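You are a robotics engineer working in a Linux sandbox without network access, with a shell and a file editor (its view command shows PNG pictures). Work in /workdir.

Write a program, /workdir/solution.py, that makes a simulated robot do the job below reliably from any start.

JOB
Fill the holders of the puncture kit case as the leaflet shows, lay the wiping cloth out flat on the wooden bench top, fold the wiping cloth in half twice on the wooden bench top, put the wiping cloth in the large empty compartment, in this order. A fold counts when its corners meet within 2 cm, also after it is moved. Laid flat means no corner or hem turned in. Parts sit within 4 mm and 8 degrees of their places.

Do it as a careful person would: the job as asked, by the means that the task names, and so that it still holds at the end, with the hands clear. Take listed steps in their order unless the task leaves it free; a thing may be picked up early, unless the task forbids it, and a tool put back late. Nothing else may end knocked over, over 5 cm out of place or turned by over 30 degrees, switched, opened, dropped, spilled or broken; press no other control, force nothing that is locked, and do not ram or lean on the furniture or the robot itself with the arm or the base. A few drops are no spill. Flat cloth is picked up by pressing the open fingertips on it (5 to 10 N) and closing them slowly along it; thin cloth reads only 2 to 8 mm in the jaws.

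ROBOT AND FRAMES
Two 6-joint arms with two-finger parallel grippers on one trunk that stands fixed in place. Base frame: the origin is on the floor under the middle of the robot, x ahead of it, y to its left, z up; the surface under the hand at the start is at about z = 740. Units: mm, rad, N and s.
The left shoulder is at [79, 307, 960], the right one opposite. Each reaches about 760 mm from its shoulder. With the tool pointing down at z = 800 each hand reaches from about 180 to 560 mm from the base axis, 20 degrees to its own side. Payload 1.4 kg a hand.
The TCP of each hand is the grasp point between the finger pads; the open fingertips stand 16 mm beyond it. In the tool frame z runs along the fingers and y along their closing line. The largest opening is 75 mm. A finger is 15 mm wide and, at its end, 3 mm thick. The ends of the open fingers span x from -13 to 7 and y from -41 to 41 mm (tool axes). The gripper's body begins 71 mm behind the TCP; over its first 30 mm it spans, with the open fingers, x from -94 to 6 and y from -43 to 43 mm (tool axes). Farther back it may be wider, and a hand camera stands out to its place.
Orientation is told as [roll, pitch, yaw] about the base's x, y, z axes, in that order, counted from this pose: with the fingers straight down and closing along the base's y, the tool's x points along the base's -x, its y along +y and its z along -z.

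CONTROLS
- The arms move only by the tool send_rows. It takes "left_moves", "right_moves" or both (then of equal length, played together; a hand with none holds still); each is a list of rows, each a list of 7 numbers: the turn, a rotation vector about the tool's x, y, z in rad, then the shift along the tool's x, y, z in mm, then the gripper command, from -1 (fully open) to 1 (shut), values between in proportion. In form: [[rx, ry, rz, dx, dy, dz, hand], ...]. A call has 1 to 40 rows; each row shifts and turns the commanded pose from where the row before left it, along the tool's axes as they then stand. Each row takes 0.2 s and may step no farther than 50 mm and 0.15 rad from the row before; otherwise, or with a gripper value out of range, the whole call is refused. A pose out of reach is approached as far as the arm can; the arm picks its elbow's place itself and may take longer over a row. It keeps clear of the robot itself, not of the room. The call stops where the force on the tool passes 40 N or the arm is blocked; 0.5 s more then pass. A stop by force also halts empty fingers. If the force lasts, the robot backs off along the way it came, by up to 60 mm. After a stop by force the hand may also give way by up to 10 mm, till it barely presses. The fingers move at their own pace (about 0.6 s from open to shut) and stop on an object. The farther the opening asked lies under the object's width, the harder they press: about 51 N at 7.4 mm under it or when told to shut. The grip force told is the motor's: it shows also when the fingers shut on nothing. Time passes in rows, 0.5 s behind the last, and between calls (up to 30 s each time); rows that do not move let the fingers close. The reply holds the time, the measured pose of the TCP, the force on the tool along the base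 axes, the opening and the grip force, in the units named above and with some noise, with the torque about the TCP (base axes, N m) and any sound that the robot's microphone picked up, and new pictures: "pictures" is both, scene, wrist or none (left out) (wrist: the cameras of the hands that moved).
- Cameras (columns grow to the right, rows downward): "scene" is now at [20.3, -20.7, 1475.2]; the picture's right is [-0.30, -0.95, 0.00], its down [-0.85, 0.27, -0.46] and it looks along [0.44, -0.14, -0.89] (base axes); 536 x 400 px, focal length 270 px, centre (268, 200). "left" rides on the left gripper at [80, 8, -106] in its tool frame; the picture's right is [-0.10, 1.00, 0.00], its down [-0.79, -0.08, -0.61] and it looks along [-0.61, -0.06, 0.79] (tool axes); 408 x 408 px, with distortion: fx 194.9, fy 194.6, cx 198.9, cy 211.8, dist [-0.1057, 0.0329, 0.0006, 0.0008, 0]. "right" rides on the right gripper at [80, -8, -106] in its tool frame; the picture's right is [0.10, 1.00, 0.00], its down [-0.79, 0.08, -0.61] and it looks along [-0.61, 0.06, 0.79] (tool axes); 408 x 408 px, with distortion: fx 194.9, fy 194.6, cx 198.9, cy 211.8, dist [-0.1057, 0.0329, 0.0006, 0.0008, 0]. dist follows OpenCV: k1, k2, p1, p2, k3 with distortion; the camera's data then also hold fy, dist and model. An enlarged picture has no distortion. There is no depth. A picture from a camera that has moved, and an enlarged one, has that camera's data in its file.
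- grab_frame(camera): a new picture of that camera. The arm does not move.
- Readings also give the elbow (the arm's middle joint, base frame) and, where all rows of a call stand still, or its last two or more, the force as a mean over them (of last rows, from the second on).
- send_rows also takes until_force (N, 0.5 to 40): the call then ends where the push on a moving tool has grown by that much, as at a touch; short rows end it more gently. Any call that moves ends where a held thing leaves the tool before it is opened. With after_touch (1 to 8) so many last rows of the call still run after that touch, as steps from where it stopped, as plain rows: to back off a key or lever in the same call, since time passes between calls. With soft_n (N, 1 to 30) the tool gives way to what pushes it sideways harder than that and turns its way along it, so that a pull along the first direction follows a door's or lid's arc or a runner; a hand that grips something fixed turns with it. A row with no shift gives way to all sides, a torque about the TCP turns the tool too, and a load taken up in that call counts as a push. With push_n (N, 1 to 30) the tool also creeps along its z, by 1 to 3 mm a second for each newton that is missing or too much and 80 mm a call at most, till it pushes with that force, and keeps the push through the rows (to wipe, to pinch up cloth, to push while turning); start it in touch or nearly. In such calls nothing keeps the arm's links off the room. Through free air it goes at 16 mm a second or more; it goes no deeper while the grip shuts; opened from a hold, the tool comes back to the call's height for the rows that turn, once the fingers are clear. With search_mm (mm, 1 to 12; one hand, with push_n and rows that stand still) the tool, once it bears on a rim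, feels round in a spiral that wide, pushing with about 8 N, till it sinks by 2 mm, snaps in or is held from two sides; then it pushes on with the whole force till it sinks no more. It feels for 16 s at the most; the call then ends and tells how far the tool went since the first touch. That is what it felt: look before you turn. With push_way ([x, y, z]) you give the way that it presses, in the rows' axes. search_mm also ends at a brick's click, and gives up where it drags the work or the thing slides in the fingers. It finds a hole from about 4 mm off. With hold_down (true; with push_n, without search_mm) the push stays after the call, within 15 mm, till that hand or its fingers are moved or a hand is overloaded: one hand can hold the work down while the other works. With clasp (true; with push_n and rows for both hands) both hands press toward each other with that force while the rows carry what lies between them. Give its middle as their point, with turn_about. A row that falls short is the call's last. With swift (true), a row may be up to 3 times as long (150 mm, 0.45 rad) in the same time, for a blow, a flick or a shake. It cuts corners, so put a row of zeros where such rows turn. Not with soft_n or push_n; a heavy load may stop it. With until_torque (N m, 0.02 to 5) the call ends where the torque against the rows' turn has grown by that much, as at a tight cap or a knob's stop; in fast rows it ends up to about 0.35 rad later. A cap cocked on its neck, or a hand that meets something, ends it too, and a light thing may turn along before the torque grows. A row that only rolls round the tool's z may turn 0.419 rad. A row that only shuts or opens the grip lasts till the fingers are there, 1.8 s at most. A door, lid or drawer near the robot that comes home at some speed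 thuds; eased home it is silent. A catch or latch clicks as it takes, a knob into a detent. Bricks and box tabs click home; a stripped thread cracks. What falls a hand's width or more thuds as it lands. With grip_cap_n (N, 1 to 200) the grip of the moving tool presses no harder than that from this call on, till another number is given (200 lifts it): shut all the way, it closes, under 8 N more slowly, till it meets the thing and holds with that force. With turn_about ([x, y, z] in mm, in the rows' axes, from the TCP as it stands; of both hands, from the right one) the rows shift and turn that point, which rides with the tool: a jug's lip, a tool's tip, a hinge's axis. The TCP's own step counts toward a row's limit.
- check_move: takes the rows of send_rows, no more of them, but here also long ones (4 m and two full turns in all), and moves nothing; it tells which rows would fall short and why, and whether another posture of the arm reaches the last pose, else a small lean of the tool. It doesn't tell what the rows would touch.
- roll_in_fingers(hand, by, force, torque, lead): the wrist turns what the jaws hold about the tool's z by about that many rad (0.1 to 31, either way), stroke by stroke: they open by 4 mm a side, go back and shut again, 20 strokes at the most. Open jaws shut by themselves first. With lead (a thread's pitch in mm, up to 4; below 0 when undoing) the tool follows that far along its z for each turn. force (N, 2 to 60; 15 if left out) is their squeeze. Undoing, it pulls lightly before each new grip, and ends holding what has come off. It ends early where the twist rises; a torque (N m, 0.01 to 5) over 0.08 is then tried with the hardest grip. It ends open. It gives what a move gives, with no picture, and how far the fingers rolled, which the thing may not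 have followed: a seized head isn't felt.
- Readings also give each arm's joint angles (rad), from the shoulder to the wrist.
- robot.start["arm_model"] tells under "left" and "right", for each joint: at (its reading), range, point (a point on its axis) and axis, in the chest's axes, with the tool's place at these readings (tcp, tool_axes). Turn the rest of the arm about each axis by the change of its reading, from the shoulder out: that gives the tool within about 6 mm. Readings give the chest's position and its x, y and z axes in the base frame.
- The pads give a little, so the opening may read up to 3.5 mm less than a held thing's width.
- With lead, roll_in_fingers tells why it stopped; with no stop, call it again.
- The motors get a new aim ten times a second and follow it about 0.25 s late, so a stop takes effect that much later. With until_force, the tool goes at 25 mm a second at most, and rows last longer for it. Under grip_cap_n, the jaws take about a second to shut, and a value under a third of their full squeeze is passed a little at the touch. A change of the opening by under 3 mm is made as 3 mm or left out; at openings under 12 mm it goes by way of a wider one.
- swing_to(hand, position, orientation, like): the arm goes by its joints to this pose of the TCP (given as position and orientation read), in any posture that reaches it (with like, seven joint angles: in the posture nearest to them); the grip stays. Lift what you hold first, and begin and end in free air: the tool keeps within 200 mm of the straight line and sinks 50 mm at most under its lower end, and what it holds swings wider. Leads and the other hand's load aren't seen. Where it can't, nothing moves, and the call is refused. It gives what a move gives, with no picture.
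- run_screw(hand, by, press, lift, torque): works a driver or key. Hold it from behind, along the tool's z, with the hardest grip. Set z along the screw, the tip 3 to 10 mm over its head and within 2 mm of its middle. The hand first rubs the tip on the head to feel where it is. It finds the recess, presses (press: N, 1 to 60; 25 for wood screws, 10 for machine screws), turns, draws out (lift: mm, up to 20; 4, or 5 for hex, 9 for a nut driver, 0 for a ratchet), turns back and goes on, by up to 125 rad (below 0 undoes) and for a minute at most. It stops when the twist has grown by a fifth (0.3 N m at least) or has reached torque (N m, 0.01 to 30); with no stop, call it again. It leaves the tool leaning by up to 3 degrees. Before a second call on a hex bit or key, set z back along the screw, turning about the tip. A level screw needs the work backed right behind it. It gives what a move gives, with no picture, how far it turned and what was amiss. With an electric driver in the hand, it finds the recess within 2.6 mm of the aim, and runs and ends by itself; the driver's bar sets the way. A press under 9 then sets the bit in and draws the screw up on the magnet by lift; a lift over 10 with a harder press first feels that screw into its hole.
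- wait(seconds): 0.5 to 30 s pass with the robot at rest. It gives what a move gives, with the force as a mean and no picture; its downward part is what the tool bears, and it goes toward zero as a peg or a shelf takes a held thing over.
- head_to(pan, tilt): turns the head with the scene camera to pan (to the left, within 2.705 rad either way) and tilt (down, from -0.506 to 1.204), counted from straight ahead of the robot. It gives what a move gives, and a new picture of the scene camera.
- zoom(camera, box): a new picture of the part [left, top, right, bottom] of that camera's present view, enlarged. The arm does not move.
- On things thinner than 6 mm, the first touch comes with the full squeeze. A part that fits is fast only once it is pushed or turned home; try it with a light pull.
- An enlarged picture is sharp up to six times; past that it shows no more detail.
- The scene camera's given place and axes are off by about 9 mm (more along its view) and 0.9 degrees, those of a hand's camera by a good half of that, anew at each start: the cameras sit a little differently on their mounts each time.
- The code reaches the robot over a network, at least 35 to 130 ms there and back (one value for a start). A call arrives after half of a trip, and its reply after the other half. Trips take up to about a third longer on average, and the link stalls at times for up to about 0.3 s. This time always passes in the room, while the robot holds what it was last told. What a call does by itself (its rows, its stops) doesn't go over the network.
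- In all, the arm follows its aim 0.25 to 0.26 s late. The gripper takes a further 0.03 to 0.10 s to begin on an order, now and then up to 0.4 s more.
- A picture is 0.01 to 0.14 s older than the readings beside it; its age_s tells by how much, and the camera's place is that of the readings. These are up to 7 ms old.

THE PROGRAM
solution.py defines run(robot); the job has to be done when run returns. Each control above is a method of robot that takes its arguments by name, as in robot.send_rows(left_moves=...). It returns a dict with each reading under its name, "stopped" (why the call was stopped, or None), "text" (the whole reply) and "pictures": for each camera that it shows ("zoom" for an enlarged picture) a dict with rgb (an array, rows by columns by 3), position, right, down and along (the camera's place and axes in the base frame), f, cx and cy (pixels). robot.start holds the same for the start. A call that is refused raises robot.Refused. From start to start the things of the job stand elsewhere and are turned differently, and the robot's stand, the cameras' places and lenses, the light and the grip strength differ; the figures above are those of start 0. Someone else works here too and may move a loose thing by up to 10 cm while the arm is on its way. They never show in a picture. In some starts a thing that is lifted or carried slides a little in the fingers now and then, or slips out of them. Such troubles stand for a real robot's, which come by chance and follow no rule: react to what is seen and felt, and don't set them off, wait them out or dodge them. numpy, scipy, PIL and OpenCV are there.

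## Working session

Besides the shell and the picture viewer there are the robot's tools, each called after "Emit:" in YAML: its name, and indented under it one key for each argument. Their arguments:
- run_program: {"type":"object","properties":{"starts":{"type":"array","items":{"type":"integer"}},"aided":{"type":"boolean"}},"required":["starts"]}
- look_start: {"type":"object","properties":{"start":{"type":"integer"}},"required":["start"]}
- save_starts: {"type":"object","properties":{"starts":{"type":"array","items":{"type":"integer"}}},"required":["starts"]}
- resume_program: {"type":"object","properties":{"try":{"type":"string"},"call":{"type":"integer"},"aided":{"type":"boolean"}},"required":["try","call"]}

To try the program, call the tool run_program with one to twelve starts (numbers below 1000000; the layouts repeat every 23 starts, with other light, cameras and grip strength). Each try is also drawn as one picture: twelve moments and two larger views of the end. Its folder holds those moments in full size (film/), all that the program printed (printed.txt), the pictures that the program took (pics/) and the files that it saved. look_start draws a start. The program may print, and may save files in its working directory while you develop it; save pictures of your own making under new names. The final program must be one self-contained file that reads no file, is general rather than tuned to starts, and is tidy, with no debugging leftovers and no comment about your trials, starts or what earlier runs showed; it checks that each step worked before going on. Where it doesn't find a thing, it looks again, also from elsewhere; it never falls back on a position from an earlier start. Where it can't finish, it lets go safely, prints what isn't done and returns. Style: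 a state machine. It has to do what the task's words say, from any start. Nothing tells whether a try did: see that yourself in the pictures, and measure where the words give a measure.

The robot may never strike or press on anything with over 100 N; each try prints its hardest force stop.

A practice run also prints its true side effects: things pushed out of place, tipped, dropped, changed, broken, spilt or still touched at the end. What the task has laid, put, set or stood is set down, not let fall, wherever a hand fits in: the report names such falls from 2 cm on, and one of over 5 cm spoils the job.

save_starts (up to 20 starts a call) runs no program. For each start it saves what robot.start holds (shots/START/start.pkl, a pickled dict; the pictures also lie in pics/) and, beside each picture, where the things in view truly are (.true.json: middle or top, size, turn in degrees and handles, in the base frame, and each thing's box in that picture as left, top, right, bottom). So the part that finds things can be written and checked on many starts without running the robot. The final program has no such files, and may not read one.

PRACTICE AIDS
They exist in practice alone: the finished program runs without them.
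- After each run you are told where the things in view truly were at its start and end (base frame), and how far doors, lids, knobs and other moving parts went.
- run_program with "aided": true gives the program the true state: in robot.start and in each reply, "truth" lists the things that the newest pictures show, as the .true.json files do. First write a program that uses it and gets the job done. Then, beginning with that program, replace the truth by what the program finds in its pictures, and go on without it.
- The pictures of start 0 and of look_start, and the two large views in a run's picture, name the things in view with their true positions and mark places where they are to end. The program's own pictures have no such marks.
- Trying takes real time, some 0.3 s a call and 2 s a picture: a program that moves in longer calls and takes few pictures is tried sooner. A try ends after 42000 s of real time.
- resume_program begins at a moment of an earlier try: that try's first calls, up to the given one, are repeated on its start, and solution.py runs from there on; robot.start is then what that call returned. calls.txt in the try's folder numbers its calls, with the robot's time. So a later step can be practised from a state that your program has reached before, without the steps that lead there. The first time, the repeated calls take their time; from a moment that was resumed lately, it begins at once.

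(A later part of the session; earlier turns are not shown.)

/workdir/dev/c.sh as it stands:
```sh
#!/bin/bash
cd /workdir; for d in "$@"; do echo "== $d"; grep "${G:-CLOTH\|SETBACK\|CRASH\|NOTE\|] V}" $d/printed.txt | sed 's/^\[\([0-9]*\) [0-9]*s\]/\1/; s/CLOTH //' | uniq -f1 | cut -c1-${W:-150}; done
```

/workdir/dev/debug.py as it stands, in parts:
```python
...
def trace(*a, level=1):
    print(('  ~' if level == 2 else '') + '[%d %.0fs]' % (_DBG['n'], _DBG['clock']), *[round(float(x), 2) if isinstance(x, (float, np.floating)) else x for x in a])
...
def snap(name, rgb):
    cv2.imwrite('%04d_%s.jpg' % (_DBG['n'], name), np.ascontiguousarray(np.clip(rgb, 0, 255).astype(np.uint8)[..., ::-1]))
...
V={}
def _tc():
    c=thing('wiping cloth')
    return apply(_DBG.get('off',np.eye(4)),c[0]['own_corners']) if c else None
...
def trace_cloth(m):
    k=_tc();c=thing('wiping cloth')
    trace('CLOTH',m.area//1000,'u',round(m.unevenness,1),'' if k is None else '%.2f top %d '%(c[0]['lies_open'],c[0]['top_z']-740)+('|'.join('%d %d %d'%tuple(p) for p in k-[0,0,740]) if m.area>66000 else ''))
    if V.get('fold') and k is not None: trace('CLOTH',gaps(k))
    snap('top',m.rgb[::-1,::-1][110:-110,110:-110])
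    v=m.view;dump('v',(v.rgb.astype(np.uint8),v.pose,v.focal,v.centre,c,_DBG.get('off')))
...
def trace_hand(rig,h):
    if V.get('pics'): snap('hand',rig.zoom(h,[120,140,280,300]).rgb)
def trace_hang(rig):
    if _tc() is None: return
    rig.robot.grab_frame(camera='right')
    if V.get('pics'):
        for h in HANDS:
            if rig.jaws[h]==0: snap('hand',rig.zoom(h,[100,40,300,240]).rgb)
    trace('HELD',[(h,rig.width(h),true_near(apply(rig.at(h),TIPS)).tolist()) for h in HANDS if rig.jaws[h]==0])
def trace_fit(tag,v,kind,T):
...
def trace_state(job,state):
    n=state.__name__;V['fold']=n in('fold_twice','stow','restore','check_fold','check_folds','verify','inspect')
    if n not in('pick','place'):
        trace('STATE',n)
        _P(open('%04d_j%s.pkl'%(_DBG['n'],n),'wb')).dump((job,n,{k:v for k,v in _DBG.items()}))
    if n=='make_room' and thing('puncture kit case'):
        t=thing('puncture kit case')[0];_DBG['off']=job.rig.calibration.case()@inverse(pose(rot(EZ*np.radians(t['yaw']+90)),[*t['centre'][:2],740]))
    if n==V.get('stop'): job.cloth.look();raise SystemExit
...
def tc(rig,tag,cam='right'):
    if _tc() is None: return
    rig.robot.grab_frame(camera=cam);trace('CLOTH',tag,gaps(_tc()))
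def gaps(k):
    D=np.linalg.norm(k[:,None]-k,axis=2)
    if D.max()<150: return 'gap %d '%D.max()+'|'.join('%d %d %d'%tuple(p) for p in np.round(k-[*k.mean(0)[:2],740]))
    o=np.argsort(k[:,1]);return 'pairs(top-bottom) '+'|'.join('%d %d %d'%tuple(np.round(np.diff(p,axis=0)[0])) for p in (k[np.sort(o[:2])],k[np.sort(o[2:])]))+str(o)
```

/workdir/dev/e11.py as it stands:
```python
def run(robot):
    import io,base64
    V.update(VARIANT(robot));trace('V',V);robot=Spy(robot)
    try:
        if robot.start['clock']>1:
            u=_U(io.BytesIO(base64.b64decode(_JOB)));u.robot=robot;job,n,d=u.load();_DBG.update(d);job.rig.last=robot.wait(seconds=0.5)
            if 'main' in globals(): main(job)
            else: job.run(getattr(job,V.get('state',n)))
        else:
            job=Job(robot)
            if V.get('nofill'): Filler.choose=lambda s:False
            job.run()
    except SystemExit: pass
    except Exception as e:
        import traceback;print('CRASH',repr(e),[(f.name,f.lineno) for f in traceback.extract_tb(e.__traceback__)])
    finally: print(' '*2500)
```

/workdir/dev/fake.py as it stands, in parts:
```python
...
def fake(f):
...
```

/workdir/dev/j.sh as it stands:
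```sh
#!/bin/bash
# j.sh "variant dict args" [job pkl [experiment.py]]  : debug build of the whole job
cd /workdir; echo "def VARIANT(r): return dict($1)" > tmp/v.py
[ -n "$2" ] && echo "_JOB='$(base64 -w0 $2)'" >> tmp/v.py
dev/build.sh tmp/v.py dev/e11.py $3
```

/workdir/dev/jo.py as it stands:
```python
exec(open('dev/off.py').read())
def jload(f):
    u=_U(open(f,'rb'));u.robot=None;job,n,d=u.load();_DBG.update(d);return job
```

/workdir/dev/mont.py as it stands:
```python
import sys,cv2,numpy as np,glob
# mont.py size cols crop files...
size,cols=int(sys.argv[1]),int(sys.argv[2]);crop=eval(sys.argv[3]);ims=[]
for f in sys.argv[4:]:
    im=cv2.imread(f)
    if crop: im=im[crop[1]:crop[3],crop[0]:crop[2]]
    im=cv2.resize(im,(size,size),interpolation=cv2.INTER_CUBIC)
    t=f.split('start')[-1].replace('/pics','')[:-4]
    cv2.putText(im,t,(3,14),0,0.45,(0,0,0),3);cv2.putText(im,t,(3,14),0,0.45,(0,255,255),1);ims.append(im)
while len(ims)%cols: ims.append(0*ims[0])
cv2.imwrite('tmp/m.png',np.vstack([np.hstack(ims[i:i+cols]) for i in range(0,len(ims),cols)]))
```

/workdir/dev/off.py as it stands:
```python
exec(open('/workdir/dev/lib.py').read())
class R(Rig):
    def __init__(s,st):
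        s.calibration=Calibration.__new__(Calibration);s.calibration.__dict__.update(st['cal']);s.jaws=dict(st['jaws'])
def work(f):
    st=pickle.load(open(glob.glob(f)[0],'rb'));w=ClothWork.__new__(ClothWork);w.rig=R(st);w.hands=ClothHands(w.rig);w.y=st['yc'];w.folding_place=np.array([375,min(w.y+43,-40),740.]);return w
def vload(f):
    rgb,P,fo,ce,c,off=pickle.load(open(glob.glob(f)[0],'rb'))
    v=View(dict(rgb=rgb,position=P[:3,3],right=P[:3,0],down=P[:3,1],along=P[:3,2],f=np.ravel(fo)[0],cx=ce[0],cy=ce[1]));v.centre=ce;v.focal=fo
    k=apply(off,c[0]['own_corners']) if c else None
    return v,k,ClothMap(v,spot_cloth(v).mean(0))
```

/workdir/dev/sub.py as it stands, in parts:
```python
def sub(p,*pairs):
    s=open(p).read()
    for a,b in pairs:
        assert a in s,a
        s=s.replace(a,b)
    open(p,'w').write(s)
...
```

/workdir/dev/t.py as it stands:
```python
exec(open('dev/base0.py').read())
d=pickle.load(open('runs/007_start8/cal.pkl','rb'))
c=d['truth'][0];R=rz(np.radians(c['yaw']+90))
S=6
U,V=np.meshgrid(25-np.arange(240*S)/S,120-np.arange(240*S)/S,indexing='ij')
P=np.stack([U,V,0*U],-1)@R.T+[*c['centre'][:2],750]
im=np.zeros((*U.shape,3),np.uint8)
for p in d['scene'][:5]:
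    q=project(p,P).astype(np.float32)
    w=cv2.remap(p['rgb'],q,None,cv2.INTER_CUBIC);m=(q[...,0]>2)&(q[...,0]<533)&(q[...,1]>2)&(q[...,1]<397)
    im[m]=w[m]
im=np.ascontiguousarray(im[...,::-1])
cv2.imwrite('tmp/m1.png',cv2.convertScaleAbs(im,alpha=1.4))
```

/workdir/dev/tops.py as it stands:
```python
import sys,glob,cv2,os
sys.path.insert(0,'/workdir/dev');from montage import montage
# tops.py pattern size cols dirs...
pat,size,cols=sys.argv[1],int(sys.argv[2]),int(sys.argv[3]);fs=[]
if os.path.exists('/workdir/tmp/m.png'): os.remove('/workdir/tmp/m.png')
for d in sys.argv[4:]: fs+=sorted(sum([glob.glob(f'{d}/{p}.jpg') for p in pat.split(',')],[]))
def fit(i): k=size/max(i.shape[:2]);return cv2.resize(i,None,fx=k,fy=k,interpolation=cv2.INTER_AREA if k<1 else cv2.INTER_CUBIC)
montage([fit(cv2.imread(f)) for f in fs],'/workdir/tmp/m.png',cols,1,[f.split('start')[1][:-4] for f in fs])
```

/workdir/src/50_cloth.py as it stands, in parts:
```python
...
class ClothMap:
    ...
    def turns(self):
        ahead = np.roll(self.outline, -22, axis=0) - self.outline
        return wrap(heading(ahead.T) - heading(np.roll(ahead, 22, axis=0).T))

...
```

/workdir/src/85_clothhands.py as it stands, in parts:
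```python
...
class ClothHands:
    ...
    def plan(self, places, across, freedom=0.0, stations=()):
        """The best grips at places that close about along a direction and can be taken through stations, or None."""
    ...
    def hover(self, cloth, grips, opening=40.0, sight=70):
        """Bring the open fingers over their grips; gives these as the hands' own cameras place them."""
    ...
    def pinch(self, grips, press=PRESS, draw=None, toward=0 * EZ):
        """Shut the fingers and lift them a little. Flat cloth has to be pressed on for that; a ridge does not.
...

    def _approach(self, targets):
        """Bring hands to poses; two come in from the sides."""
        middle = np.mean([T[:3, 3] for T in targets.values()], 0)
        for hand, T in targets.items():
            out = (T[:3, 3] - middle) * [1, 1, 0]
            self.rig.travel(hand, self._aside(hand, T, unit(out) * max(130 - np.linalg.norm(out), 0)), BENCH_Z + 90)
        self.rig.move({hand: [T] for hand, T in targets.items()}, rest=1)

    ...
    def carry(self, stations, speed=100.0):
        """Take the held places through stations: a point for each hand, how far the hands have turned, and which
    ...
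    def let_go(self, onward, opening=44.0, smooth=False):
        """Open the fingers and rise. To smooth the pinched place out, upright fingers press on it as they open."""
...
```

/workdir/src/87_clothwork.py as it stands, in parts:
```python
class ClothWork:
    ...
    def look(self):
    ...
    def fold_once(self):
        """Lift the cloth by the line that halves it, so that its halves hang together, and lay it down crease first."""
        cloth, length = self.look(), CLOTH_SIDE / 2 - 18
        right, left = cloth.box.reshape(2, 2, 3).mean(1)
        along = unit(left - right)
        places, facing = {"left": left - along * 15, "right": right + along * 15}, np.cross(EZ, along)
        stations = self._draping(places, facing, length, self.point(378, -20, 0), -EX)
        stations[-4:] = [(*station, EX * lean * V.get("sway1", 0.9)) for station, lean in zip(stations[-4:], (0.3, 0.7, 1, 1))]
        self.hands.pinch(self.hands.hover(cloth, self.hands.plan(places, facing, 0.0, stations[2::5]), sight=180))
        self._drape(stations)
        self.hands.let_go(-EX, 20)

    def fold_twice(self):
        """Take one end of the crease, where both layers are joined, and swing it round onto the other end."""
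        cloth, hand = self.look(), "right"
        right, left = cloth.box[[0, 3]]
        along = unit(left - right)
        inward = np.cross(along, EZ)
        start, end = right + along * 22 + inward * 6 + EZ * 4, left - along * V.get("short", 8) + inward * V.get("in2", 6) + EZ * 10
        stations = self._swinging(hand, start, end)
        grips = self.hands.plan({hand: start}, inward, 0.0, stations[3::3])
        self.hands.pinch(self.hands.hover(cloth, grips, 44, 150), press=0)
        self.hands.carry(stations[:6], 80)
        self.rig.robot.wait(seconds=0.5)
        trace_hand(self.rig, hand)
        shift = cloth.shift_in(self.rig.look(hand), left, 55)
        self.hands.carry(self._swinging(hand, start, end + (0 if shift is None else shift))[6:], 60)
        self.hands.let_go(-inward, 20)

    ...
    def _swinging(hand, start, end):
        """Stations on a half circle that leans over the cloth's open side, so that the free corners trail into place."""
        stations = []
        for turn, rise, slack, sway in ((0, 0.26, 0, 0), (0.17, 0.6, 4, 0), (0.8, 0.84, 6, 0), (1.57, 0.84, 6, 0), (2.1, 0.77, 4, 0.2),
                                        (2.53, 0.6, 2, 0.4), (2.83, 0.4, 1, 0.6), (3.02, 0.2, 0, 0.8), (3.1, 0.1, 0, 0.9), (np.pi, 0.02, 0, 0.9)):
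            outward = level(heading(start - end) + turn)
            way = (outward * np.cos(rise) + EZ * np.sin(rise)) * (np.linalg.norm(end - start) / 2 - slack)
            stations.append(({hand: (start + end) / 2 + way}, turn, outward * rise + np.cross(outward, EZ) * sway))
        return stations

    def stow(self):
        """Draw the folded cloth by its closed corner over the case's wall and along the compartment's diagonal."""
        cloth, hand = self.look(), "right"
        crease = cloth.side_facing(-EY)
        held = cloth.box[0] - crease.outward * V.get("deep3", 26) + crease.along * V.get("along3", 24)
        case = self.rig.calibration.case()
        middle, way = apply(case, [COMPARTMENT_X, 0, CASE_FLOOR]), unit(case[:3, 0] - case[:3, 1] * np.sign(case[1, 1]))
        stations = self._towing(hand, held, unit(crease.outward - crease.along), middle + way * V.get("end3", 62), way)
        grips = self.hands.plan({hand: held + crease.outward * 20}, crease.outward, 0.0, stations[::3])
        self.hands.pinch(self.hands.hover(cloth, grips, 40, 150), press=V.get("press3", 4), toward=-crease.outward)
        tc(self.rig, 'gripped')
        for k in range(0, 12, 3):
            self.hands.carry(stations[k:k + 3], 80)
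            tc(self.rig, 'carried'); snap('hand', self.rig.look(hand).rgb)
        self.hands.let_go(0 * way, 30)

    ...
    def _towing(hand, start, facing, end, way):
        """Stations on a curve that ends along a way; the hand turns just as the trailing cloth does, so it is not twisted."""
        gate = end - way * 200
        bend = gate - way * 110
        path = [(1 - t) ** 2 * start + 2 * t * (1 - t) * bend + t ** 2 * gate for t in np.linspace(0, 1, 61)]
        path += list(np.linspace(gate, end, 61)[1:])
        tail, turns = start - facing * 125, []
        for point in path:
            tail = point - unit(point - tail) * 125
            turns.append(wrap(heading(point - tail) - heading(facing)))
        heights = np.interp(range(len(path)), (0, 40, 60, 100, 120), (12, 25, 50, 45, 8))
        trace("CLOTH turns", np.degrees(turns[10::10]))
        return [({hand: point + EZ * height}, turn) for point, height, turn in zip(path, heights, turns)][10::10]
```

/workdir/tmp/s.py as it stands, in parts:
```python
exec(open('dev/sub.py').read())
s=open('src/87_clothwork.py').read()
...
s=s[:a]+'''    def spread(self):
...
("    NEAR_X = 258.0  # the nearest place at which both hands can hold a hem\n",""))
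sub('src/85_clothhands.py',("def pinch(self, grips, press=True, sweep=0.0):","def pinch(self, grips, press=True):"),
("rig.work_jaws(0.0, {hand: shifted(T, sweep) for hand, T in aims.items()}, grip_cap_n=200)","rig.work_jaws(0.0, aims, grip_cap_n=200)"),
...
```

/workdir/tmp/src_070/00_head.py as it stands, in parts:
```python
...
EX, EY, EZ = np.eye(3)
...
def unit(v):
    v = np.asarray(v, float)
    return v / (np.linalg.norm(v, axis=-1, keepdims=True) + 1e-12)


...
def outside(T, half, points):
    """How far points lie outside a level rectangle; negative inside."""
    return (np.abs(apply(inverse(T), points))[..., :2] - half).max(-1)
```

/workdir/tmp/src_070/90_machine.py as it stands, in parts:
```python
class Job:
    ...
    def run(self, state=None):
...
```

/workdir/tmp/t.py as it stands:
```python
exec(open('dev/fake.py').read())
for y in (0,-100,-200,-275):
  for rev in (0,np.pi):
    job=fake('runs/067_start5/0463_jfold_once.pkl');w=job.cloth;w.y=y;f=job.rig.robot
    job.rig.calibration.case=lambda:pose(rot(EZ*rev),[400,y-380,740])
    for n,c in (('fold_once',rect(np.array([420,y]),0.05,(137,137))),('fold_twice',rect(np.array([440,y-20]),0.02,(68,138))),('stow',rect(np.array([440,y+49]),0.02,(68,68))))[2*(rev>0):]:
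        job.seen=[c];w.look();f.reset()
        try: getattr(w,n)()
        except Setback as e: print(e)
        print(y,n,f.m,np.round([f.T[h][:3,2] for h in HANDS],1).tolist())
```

View /workdir/tmp/m.png

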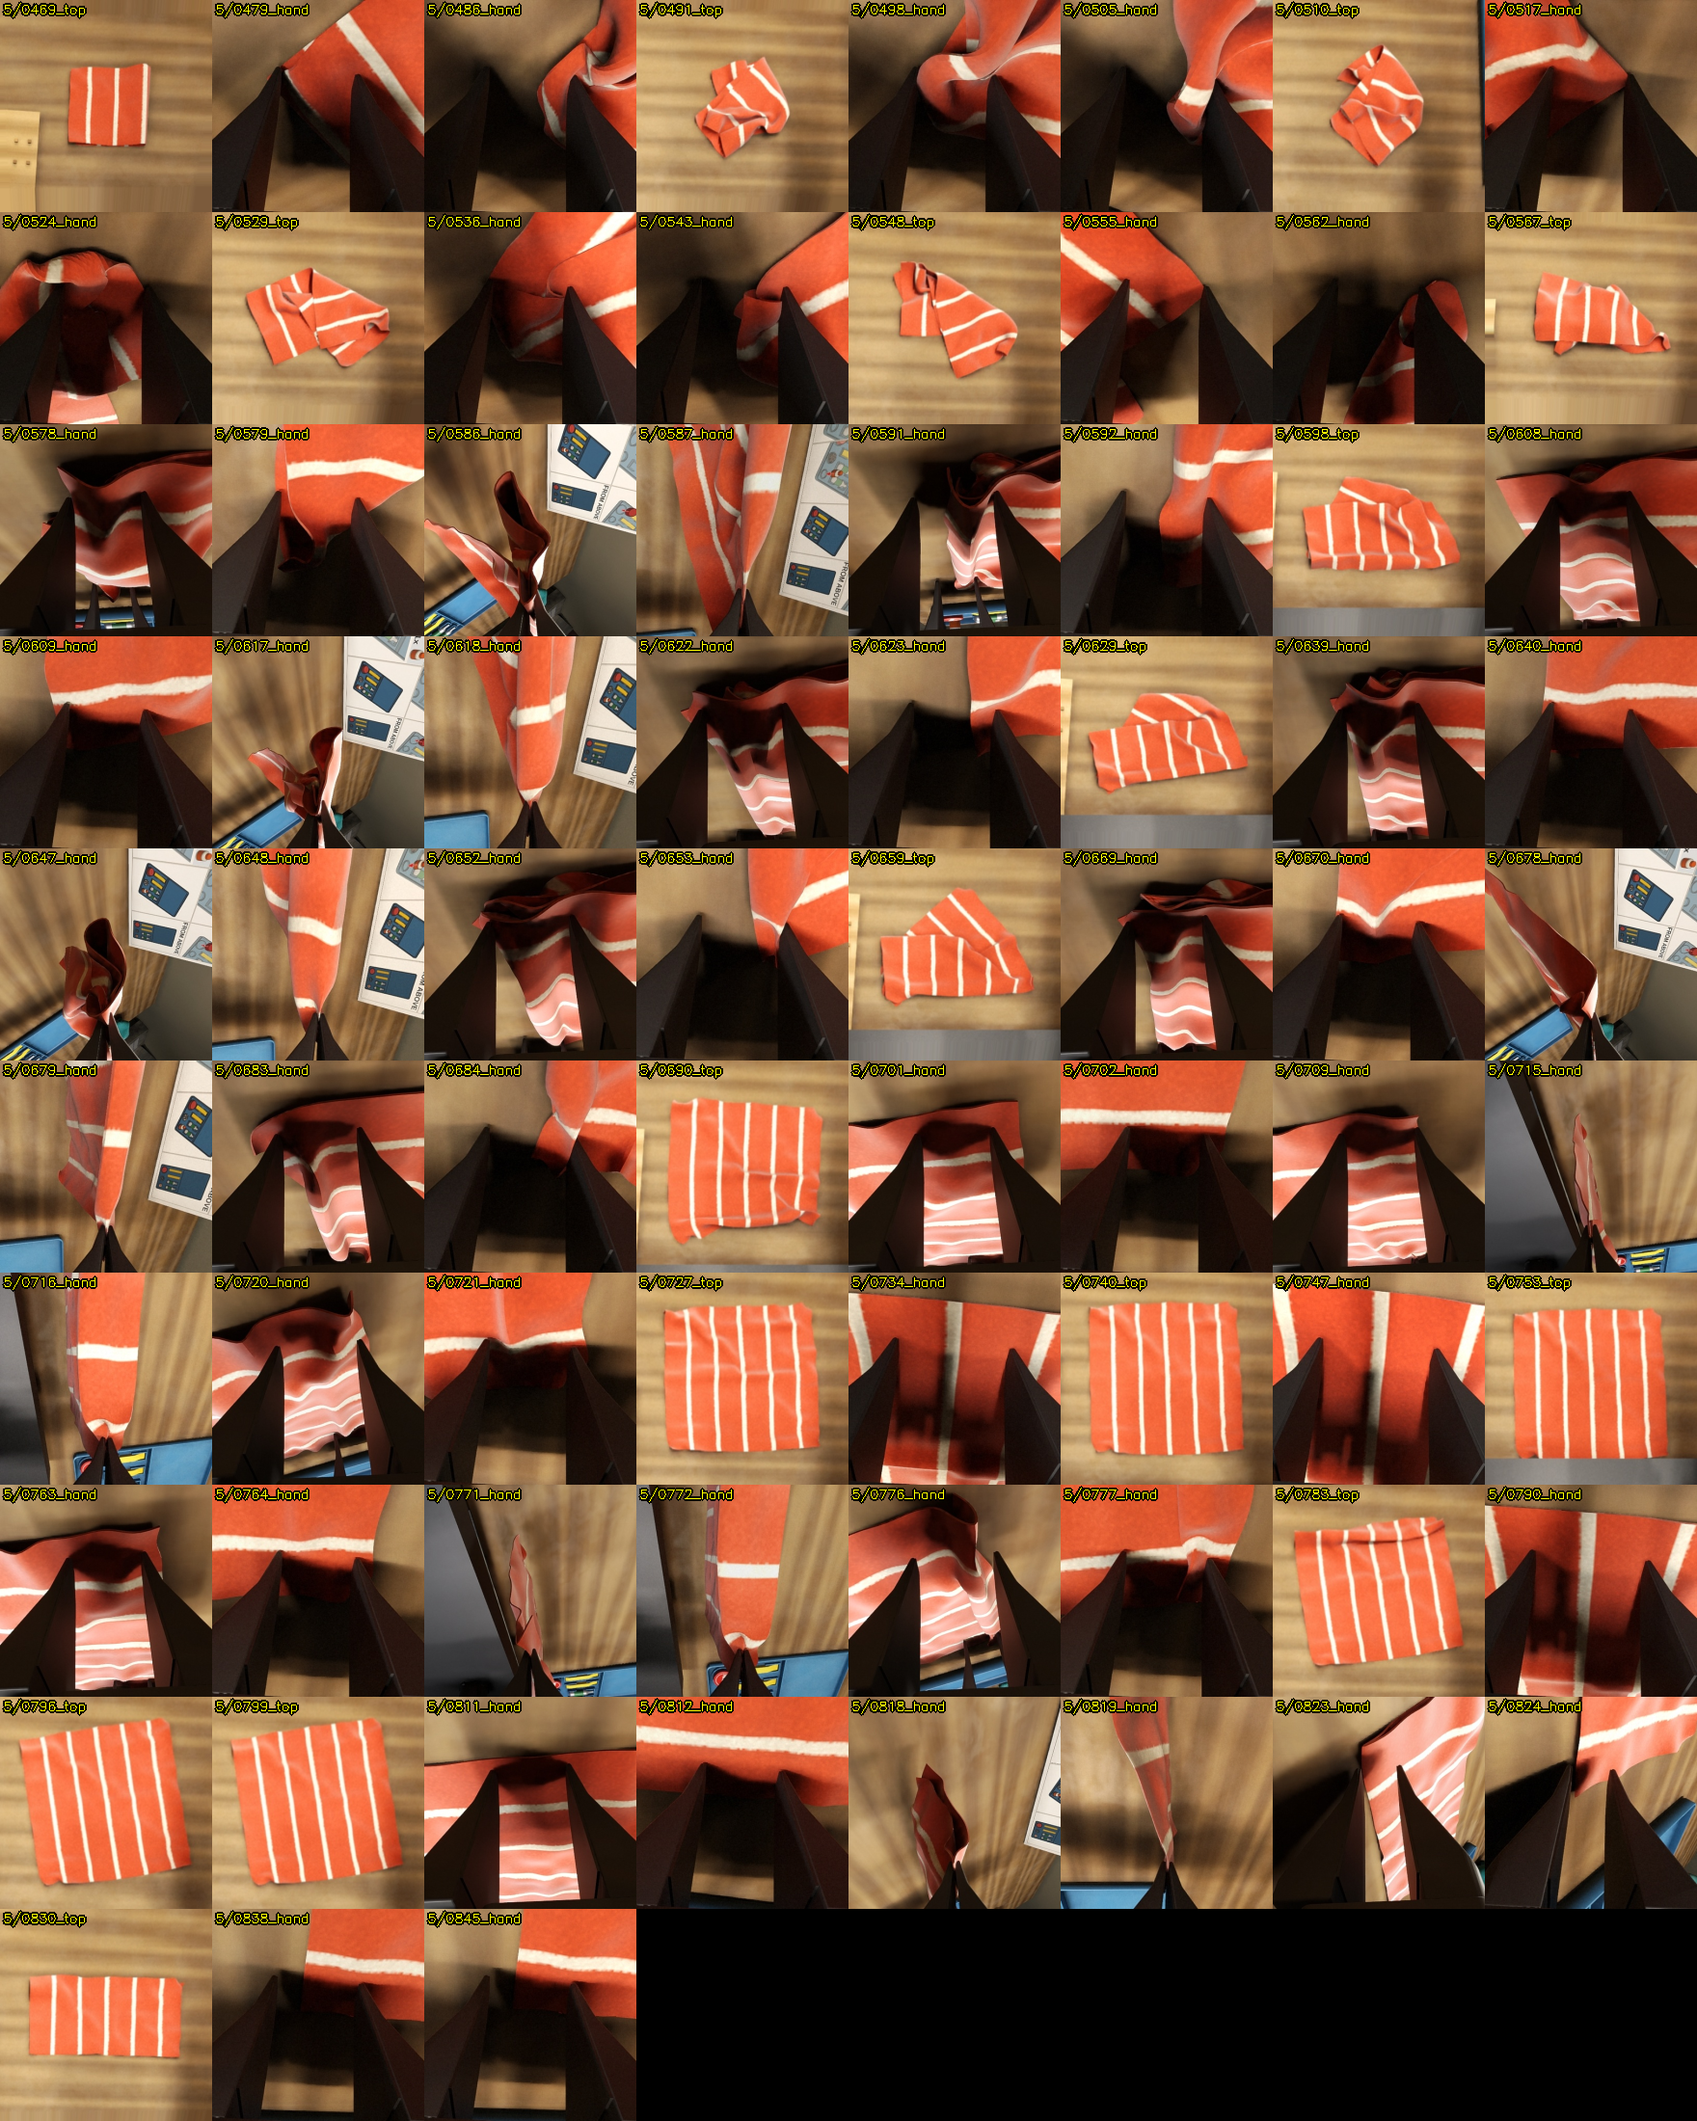

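```bash
cd /workdir && sed -i "s/; snap('hand', self.rig.look(hand).rgb)/; trace_wide(self.rig, hand)/" src/87_clothwork.py && cat >> dev/debug.py <<'EOF'
def trace_wide(rig,h):
    if V.get('pics'): snap('hand',rig.look(h).rgb)
EOF
sed -i "s/_DBG.update(d);job.rig.last/_DBG.update(d);assert abs(d['clock']-robot.start['clock'])<5,'stale';job.rig.last/" dev/e11.py
dev/j.sh "pics=1,stop='restore'" runs/075_start5/0516_jstow.pkl; rm tmp/m.png; python3 tmp/t.py | grep stow
```

```text
0 stow {'left': 9, 'right': 0.18, 'gap': 307, 'low': 9} [[0.6, 0.0, -0.8], [-0.0, -0.0, -1.0]]
0 stow {'left': 9, 'right': 0.18, 'gap': 306, 'low': 9} [[0.6, 0.0, -0.8], [-0.0, -0.0, -1.0]]
-100 stow {'left': 9, 'right': 0.19, 'gap': 374, 'low': 11} [[0.6, 0.0, -0.8], [0.1, -0.0, -1.0]]
-100 stow {'left': 9, 'right': 0.19, 'gap': 374, 'low': 11} [[0.6, 0.0, -0.8], [-0.0, -0.0, -1.0]]
-200 stow {'left': 9, 'right': 0.09, 'gap': 424, 'low': 13} [[0.6, 0.0, -0.8], [0.2, -0.2, -0.9]]
-200 stow {'left': 9, 'right': 0.21, 'gap': 426, 'low': 13} [[0.6, 0.0, -0.8], [-0.0, 0.0, -1.0]]
-275 stow {'left': 9, 'right': 0.07, 'gap': 434, 'low': 14} [[0.6, 0.0, -0.8], [0.6, -0.4, -0.7]]
-275 stow {'left': 9, 'right': 0.22, 'gap': 433, 'low': 14} [[0.6, 0.0, -0.8], [-0.0, 0.0, -1.0]]
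```

Emit:
resume_program:
  try: "075_start5"
  call: 516
  aided: true

```text
start 5: the program ran to its end; ended at 812 s after 35 calls; force stops 0; side effects: none; picture: runs/077_start5/film.png
truly, at the start (base frame, mm): puncture kit case middle [438.0, -147.0, 751.0], turned -87.0 degrees; tyre lever middle [327.0, 201.0, 755.0], turned -78.0 degrees; tyre lever middle [369.0, 103.0, 755.0], turned -94.0 degrees; gas cartridge middle [371.0, 147.0, 760.0], turned -94.0 degrees; gas cartridge middle [366.0, 57.0, 760.0], turned -94.0 degrees; patch tin middle [254.0, 51.0, 760.0], turned -81.0 degrees; spoke key middle [264.0, 117.0, 757.0], turned 52.0 degrees; glue bottle middle [227.0, 219.0, 775.0], turned 13.0 degrees; wiping cloth middle [609.0, 244.0, 756.0], its own corners [[634.0, 284.0, 741.0], [673.0, 223.0, 741.0], [537.0, 170.0, 741.0], [514.0, 338.0, 734.0]], 28% lying open; wooden bench top top [590.0, -300.0, 740.0], turned -90.0 degrees; large empty compartment top [533.0, -142.0, 744.0], turned -87.0 degrees; puncture parts board middle [310.0, 129.0, 746.0], turned -94.0 degrees
truly, at the end (base frame, mm): puncture kit case middle [410.0, -524.0, 751.0], turned -88.0 degrees; tyre lever middle [345.0, -504.0, 750.0], turned -88.0 degrees; tyre lever middle [342.0, -458.0, 750.0], turned -88.0 degrees; gas cartridge middle [344.0, -550.0, 755.0], turned -89.0 degrees; gas cartridge middle [345.0, -597.0, 755.0], turned -90.0 degrees; patch tin middle [251.0, -468.0, 755.0], turned -101.0 degrees; spoke key middle [252.0, -539.0, 752.0], turned 19.0 degrees; glue bottle middle [254.0, -597.0, 770.0], turned -20.0 degrees; wiping cloth middle [502.0, -505.0, 748.0], its own corners [[447.0, -429.0, 749.0], [441.0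, -438.0, 755.0], [443.0, -437.0, 756.0], [458.0, -427.0, 750.0]], 27% lying open; wooden bench top top [590.0, -300.0, 740.0], turned -90.0 degrees; large empty compartment top [506.0, -521.0, 744.0], turned -88.0 degrees; puncture parts board middle [310.0, 129.0, 746.0], turned -94.0 degrees; torch middle [439.0, 694.0, 970.0], turned 1.0 degrees
```

```bash
cd /workdir && W=200 G='CLOTH\|SETBACK\|CRASH\|NOTE\|pinch\|STATE\|shift_in' dev/c.sh runs/077* | head -30; python3 dev/tops.py '*top,*hand' 200 8 runs/077*
```

```text
== runs/077_start5
517 STATE stow
521 20 u 16.3 0.27 top 19 
521 gap 21 2 -1 1|-5 8 5|-1 6 6|3 -13 1
521 turns [13.54 22.85 30.54 38.07 46.34 56.02 64.65 71.54 76.95 81.17 84.44 86.96]
524 shift_in [0.42 0.37 0.01 1.06] 0.78
530 pinch right -0.06 0.0 6.4
531 gripped gap 21 2 -1 1|-4 8 6|-1 6 7|3 -13 1
533 carried gap 22 3 0 1|-8 5 7|-5 4 8|9 -9 1
536 carried gap 22 3 2 1|-8 2 7|-6 2 8|12 -5 1
539 carried gap 22 2 3 1|-9 -2 5|-7 -1 6|13 -1 1
542 carried gap 20 0 4 10|-6 -5 16|-4 -4 17|11 6 11
547 STATE restore
551 19 u 16.4 0.27 top 20 
551 gap 20 0 4 9|-6 -5 15|-4 -4 16|11 6 10
```

View /workdir/tmp/m.png

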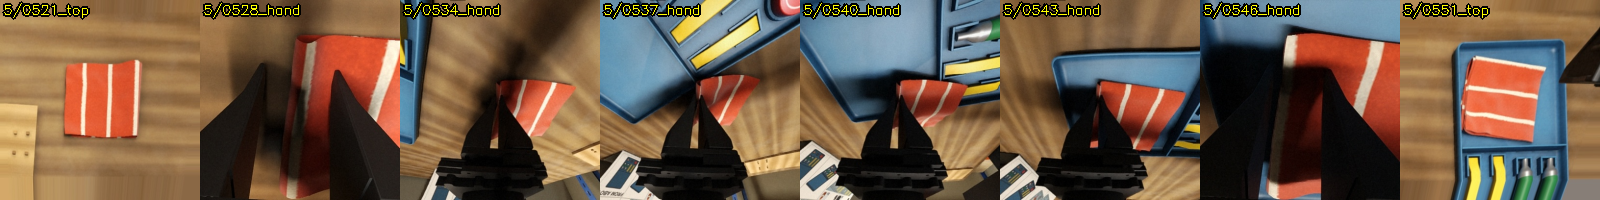

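```bash
cd /workdir
cat > tmp/t2.py <<'EOF'
exec(open('dev/off.py').read())
for r in sorted(glob.glob('runs/067*/*_jfold_twice.pkl'))+glob.glob('runs/07[256]*/*_jfold_twice.pkl'):
    d,n=r.rsplit('/',1);n=int(n[:4]);vs=sorted(glob.glob(d+'/*_v.pkl'))
    b=[v for v in vs if int(v.split('/')[-1][:4])<n][-1];a=[v for v in vs if int(v.split('/')[-1][:4])>n][0]
    _,k,m=vload(b);_,k2,m2=vload(a);B=m.box
    mid=unit(B[2]+B[3]-B[0]-B[1]);sh=[(B[1]-B[0])@mid,(B[2]-B[3])@mid]
    o=[np.linalg.norm(k-p,axis=1).argmin() for p in B];k=k[o];k2=k2[o]
    al=unit(k2[2]+k2[3]-k2[0]-k2[1]);u=np.cross(al,EZ);u*=np.sign(u@(k2.mean(0)-m2.points.mean(0)))
    print(d[5:],'shear',np.round(sh),'true',np.round([(k[1]-k[0])@mid,(k[2]-k[3])@mid]),'len',np.round([np.linalg.norm(B[1]-B[0]),np.linalg.norm(B[2]-B[3]),np.linalg.norm(B[0]-B[3]),np.linalg.norm(B[2]-B[1])]),'far-near a',np.round([(k2[1]-k2[0])@al,(k2[2]-k2[3])@al]),'u',np.round([(k2[1]-k2[0])@u,(k2[2]-k2[3])@u]),'corner in',np.round(np.linalg.norm(k-B,axis=1)))
EOF
python3 tmp/t2.py
```

```text
067_start0 shear [-0.  7.] true [-1.  7.] len [270. 274. 267. 274.] far-near a [1. 3.] u [-19.  -1.] corner in [7. 3. 3. 6.]
067_start11 shear [3. 1.] true [ 0. -3.] len [274. 277. 273. 272.] far-near a [-4.  5.] u [-4. -8.] corner in [10.  6.  2.  7.]
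067_start3 shear [-9.  1.] true [-10.  -0.] len [268. 276. 267. 277.] far-near a [-5.  4.] u [-6. -6.] corner in [3. 6. 5. 3.]
067_start4 shear [4. 9.] true [ 6. -3.] len [280. 273. 269. 274.] far-near a [20. 18.] u [ 26. -12.] corner in [7. 3. 5. 9.]
067_start5 shear [-1.  4.] true [8. 6.] len [271. 276. 265. 270.] far-near a [3. 5.] u [-14.  -2.] corner in [12.  5.  2.  3.]
067_start7 shear [3. 4.] true [8. 8.] len [271. 278. 271. 272.] far-near a [25.  6.] u [-11.  -9.] corner in [1. 5. 4. 1.]
072_start5 shear [-1.  4.] true [8. 6.] len [272. 276. 265. 270.] far-near a [11.  5.] u [15. 14.] corner in [12.  5.  2.  3.]
076_start5 shear [ 6. -1.] true [10.  9.] len [274. 269. 274. 268.] far-near a [13. 11.] u [-0.  5.] corner in [ 7.  7.  2. 13.]
075_start5 shear [-1.  4.] true [8. 6.] len [272. 276. 265. 270.] far-near a [17. 11.] u [12. -2.] corner in [12.  5.  2.  3.]
```

```bash
cd /workdir && python3 - <<'EOF'
import glob,subprocess
fs=[]
for r in sorted(glob.glob('runs/067*/*_jfold_once.pkl')):
    d,n=r.rsplit('/',1);n=int(n[:4])
    g=lambda p:[v for v in sorted(glob.glob(d+'/*_%s.jpg'%p)) if int(v.split('/')[-1][:4])>n]
    fs+=g('top')[:1]+g('hand')[:4]+g('top')[1:2]
subprocess.run(['python3','dev/mont.py','230','6','None']+fs)
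EOF
```

```text
(no output)
```

View /workdir/tmp/m.png

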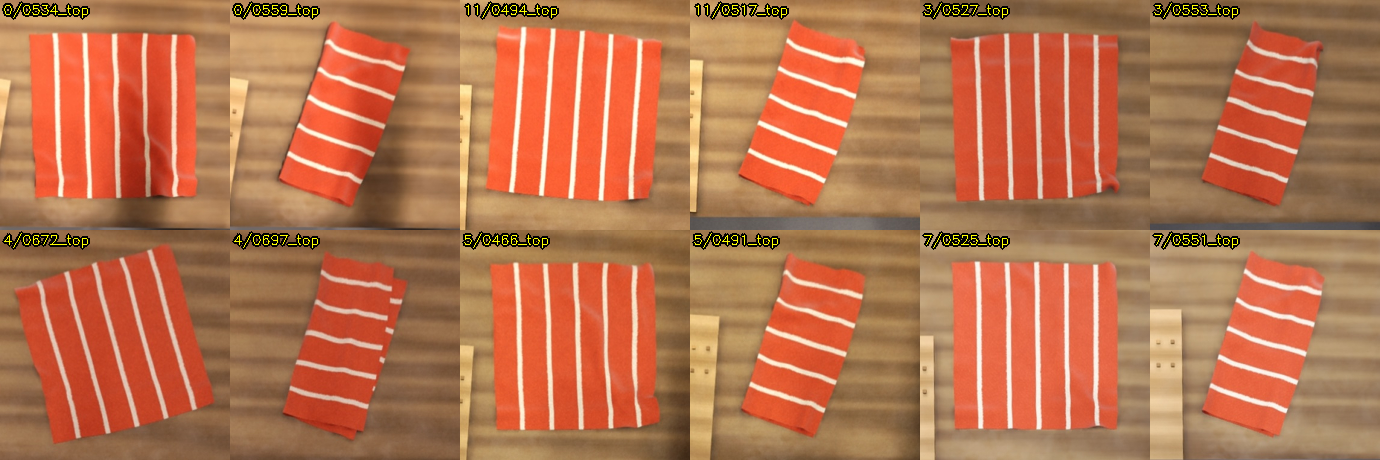

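```bash
cd /workdir && python3 - <<'EOF'
exec(open('dev/sub.py').read())
sub('src/87_clothwork.py',
("""right + along * 22 + inward * 6 + EZ * 4, left - along * V.get("short", 8) + inward * V.get("in2", 6) + EZ * 10""",
 """right + along * 22 + inward * 20, left - along * V.get("short", 13) + inward * V.get("in2", 20) + EZ * 10"""),
("""        grips = self.hands.plan({hand: start}, inward, 0.0, stations[3::3])
        self.hands.pinch(self.hands.hover(cloth, grips, 44, 150), press=0)
""","""        self.hands.take_edge(cloth, hand, start, inward, stations[3::3])
"""),
("""((0, 0.26, 0, 0), (0.17, 0.6, 4, 0), (0.8, 0.84, 6, 0), (1.57, 0.84, 6, 0), (2.1, 0.77, 4, 0.2),
                                        (2.53, 0.6, 2, 0.4), (2.83, 0.4, 1, 0.6), (3.02, 0.2, 0, 0.8),""",
"""((0, 0.26, 0, 0), (0.17, 0.6, 8, 0), (0.8, 0.84, 14, 0), (1.57, 0.84, 15, 0), (2.1, 0.77, 13, 0.2),
                                        (2.53, 0.6, 9, 0.4), (2.83, 0.4, 5, 0.6), (3.02, 0.2, 2, 0.8),"""),
("""        grips = self.hands.plan({hand: held + crease.outward * 20}, crease.outward, 0.0, stations[::3])
        self.hands.pinch(self.hands.hover(cloth, grips, 40, 150), press=V.get("press3", 4), toward=-crease.outward)
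        tc(self.rig, 'gripped')
        for k in range(0, 12, 3):
            self.hands.carry(stations[k:k + 3], 80)
            tc(self.rig, 'carried'); trace_wide(self.rig, hand)
""","""        self.hands.take_edge(cloth, hand, held, -crease.outward, stations[::3])
        self.hands.carry(stations, 80)
"""),('V.get("end3", 62)','V.get("end3", 76)'),('V.get("deep3", 26)','V.get("deep3", 24)'),
("""        trace("CLOTH turns", np.degrees(turns[10::10]))
""",""),
("""        trace_hand(self.rig, hand)
        shift =""","""        trace_wide(self.rig, hand)
        shift ="""),
("""        self.hands.let_go(-inward, 20)""","""        tc(self.rig, "laid")
        self.hands.let_go(-inward, 20)"""),
("""        self.hands.let_go(-EX, 20)""","""        tc(self.rig, "laid")
        self.hands.let_go(-EX, 20)"""))
sub('src/85_clothhands.py',("""    def _approach(""",'''    def take_edge(self, cloth, hand, place, inward, stations):
        """Take a folded edge with all its layers: one finger pins them at a place, and the other closes in from outside."""
        grips = self.plan({hand: place - inward * 18}, inward, 0.0, stations)
        self.pinch(self.hover(cloth, grips, 40, 150), 4.0, toward=inward)
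        tc(self.rig, "gripped")

    def _approach('''))
sub('dev/debug.py',("    trace('HELD',","    if V.get('fold'): trace('CLOTH hang',gaps(_tc()))\n    trace('HELD',"),("n in('fold_twice',","n in('fold_once','fold_twice',"),("if V.get('fold') and k is not None: trace","if V.get('fold') and k is not None and m.area<60000: trace"),("pairs(top-bottom)","pairs"),("+str(o)",""))
EOF
python3 tmp/t.py | cut -c1-70 | head -4; cat src/80_job.py; grep -n "def find_case\|def spot_case" -A32 src/30_case.py | cut -d- -f2-
```

```text
0 fold_once {'left': 0.23, 'right': 0.2, 'gap': 49, 'low': 2} [[0.7, -
0 fold_twice {'left': 9, 'right': 0.11, 'gap': 170, 'low': 12} [[0.6, 
0 stow {'left': 9, 'right': 0.18, 'gap': 307, 'low': 9} [[0.6, 0.0, -0
0 stow {'left': 9, 'right': 0.18, 'gap': 306, 'low': 9} [[0.6, 0.0, -0

# ----------------------------------------------------------------------------- the job

HEAD_POSES = ((0.0, 1.1), (-0.4, 1.0), (0.4, 1.0))


class Bench:
    """Finds the case with the scene camera and calibrates the arms on it."""

    def __init__(self, rig):
        self.rig, self.calibration = rig, rig.calibration

    def find_case(self):
        """Search the bench for the case and measure its pose anew."""
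        for pan, tilt in HEAD_POSES:
            rough = spot_case(self.rig.turn_head(pan, tilt))
            if rough is None:
                continue
            view = self.rig.zoom_on(apply(rough, CASE_SHELL), 25)
            fits = [fit_case(view, stepped(rough, [0, 0, flip, 0, 0, 0]), (20, 12, 8, 6)) for flip in (0, np.pi)]
            T, info, share = fit_case_widely(view, max(fits, key=lambda fit: fit[2])[0], 0.01)
            trace("find_case", [f[2] for f in fits], share)
            if share > 0.45:
                self.calibration.move_case(T)
                if self.calibration.see_case("scene", view, T, info):
                    return
        raise Setback("the case was not found")

    def check_case(self):
        """Make sure that the case is where it was, or find it."""
        if self.sight_case("scene", self.rig.zoom_on(apply(self.calibration.case(), CASE_SHELL), 25), 0.005) is None:
            self.find_case()

    def view_holders(self):
        return self.rig.zoom_on(apply(self.calibration.case(), [-95, 0, 0]), 120)

    def sight_case(self, camera, view, turn=0.02, least=0.5):
        """Fit the case in a view and learn from it; gives its pose there, or None."""
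        T, info, share = fit_case_widely(view, self.calibration.case(), turn)
        ok = share > least and self.calibration.see_case(camera, view, T, info)
        trace("sight", camera, share, self.calibration.surprise, step_between(self.calibration.case(), T) * [57, 57, 57, 1, 1, 1])
        return T if ok else None

    def calibrate(self, hand):
        """Look at the case from poses spread over the hand's work space."""
        rig, views, learnt = self.rig, [], 0
        rig.jaws[hand] = 75.0
        for target in self._viewpoints(hand):
            rig.travel(hand, target, 850.0, 240.0, rest=1)
            views.append(rig.look(hand))
            learnt += self.sight_case(hand, views[-1], 0.08) is not None
        tips = find_fingertips(views, self.calibration.mounts[hand], rig.width(hand))
        trace("mount before", self.calibration.state[Calibration.ARM[hand]][12:18])
        if learnt < 4 or tips is None or not self.calibration.see_fingertips(hand, views[0], tips, rig.width(hand)):
            raise Setback(f"the {hand} arm could not be calibrated")
        trace("mount after", self.calibration.state[Calibration.ARM[hand]], self.calibration.surprise)

    def _viewpoints(self, hand, x=SLOT_X):
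        holders = apply(self.calibration.case(), [x, 0, 0])
        toward = bearing(hand, holders)
        wishes = [(0.0, 0.0, 930, 30), (0.9, 0.0, 880, 60), (1.5, 0.3, 860, 20), (0.3, 0.45, 870, 150),
                  (0.0, -0.2, 850, -40), (-0.7, 0.1, 870, 110), (-1.4, 0.25, 870, 40)]
        for roll, tilt, z, back in wishes:
            for retreat in np.arange(0, 1.01, 0.05):
                yaw = toward + roll * (1 - 0.8 * retreat)
                point = holders - rot(EZ * yaw) @ EX * back - rot(EZ * toward) @ EX * 300 * retreat
                T = tool_pose([max(point[0], 270), point[1], z], yaw, tilt + 0.5 * retreat, toward)
                if reach_margin(hand, T) > 0.05:
                    yield T
                    break

    def slide_case(self, goal):
        """Push the case over the bench by a side wall, until its middle is at a place."""
        rig, hand = self.rig, "right"
        for _ in range(4):
            case = self.calibration.case()
            way = at_height(goal, BENCH_Z) - case[:3, 3]
            if np.linalg.norm(way) < 20:
                return
            grip = self._wall_grip(hand, case, way)
            rig.jaws[hand] = 18.0
            rig.travel(hand, shifted(grip, EZ * 45), 850.0, rest=1)
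            seen = self.sight_case(hand, rig.look(hand))
            if seen is None:
                self.refind_case(hand)
                continue
            grip = seen @ inverse(case) @ grip
            rig.go({hand: [grip]}, 70)
            rig.set_jaws(hand, 0.0, grip_cap_n=200)
            start = rig.at(hand)
            rig.move({hand: [shifted(grip, way + unit(way) * 8)]}, 80, loaded=True)
            trace("slid", rig.width(hand), rig.force(hand))
            moved = rig.at(hand)[:3, 3] - start[:3, 3]
            rig.work_jaws(18.0, {hand: rig.at(hand)})
            self.calibration.move_case(shifted(case, moved))
            self.refind_case(hand)
        raise Setback("the case did not slide into place")

    def _wall_grip(self, hand, case, way):
        yaw = heading(case[:3, 0] * np.sign(case[0, 0]))
        for tilt in np.arange(0.0, 0.72, 0.06):
            for side in (-1, 1):
                grip = tool_pose(apply(case, [-22, 98 * side, 23]), yaw, tilt)
                if min(self.rig.margin(hand, shifted(grip, d), 15) for d in (EZ * 45, way)) > 0.12:
                    return grip
        raise Setback("the case is out of reach")

    def refind_case(self, hand):
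        """Measure the case's pose from above with a hand, or else search for it."""
        self.rig.travel(hand, next(self._viewpoints(hand, 0)), 850.0, rest=1)
        if self.sight_case(hand, self.rig.look(hand), 0.06) is None:
            self.rig.park(*HANDS)
            self.find_case()
121:def spot_case(view):
    """The rough pose of a blue rectangle of the case's size, either way round, or None."""
    pitch = 5.0
    grid = level_grid((500, -100), 750, pitch, BENCH_Z + 15)
    pixels = view.project(grid)
    blue = np.clip((sample(view.blueness, pixels) - 0.05) / 0.1, -1, 1) * view.shows(pixels)
    blue[grid[..., 0] < 60] = 0
    patch = level_grid((0, 0), 250, pitch, 0)
    best, found = 0.45, None
    for yaw in np.radians(np.arange(-90, 90, 2)):
        beyond = (np.abs(patch @ rot(EZ * yaw))[..., :2] - CASE_HALF).max(-1)
        kernel = (2.0 * (beyond < 0) - (beyond < 25)).astype(np.float32)
        score = cv2.filter2D(blue.astype(np.float32), -1, kernel, borderType=cv2.BORDER_CONSTANT)
        if score.max() > best * np.abs(kernel).sum():
            best = score.max() / np.abs(kernel).sum()
            found = pose(rot(EZ * yaw), [*grid.reshape(-1, 3)[score.argmax(), :2], BENCH_Z])
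    return found
```

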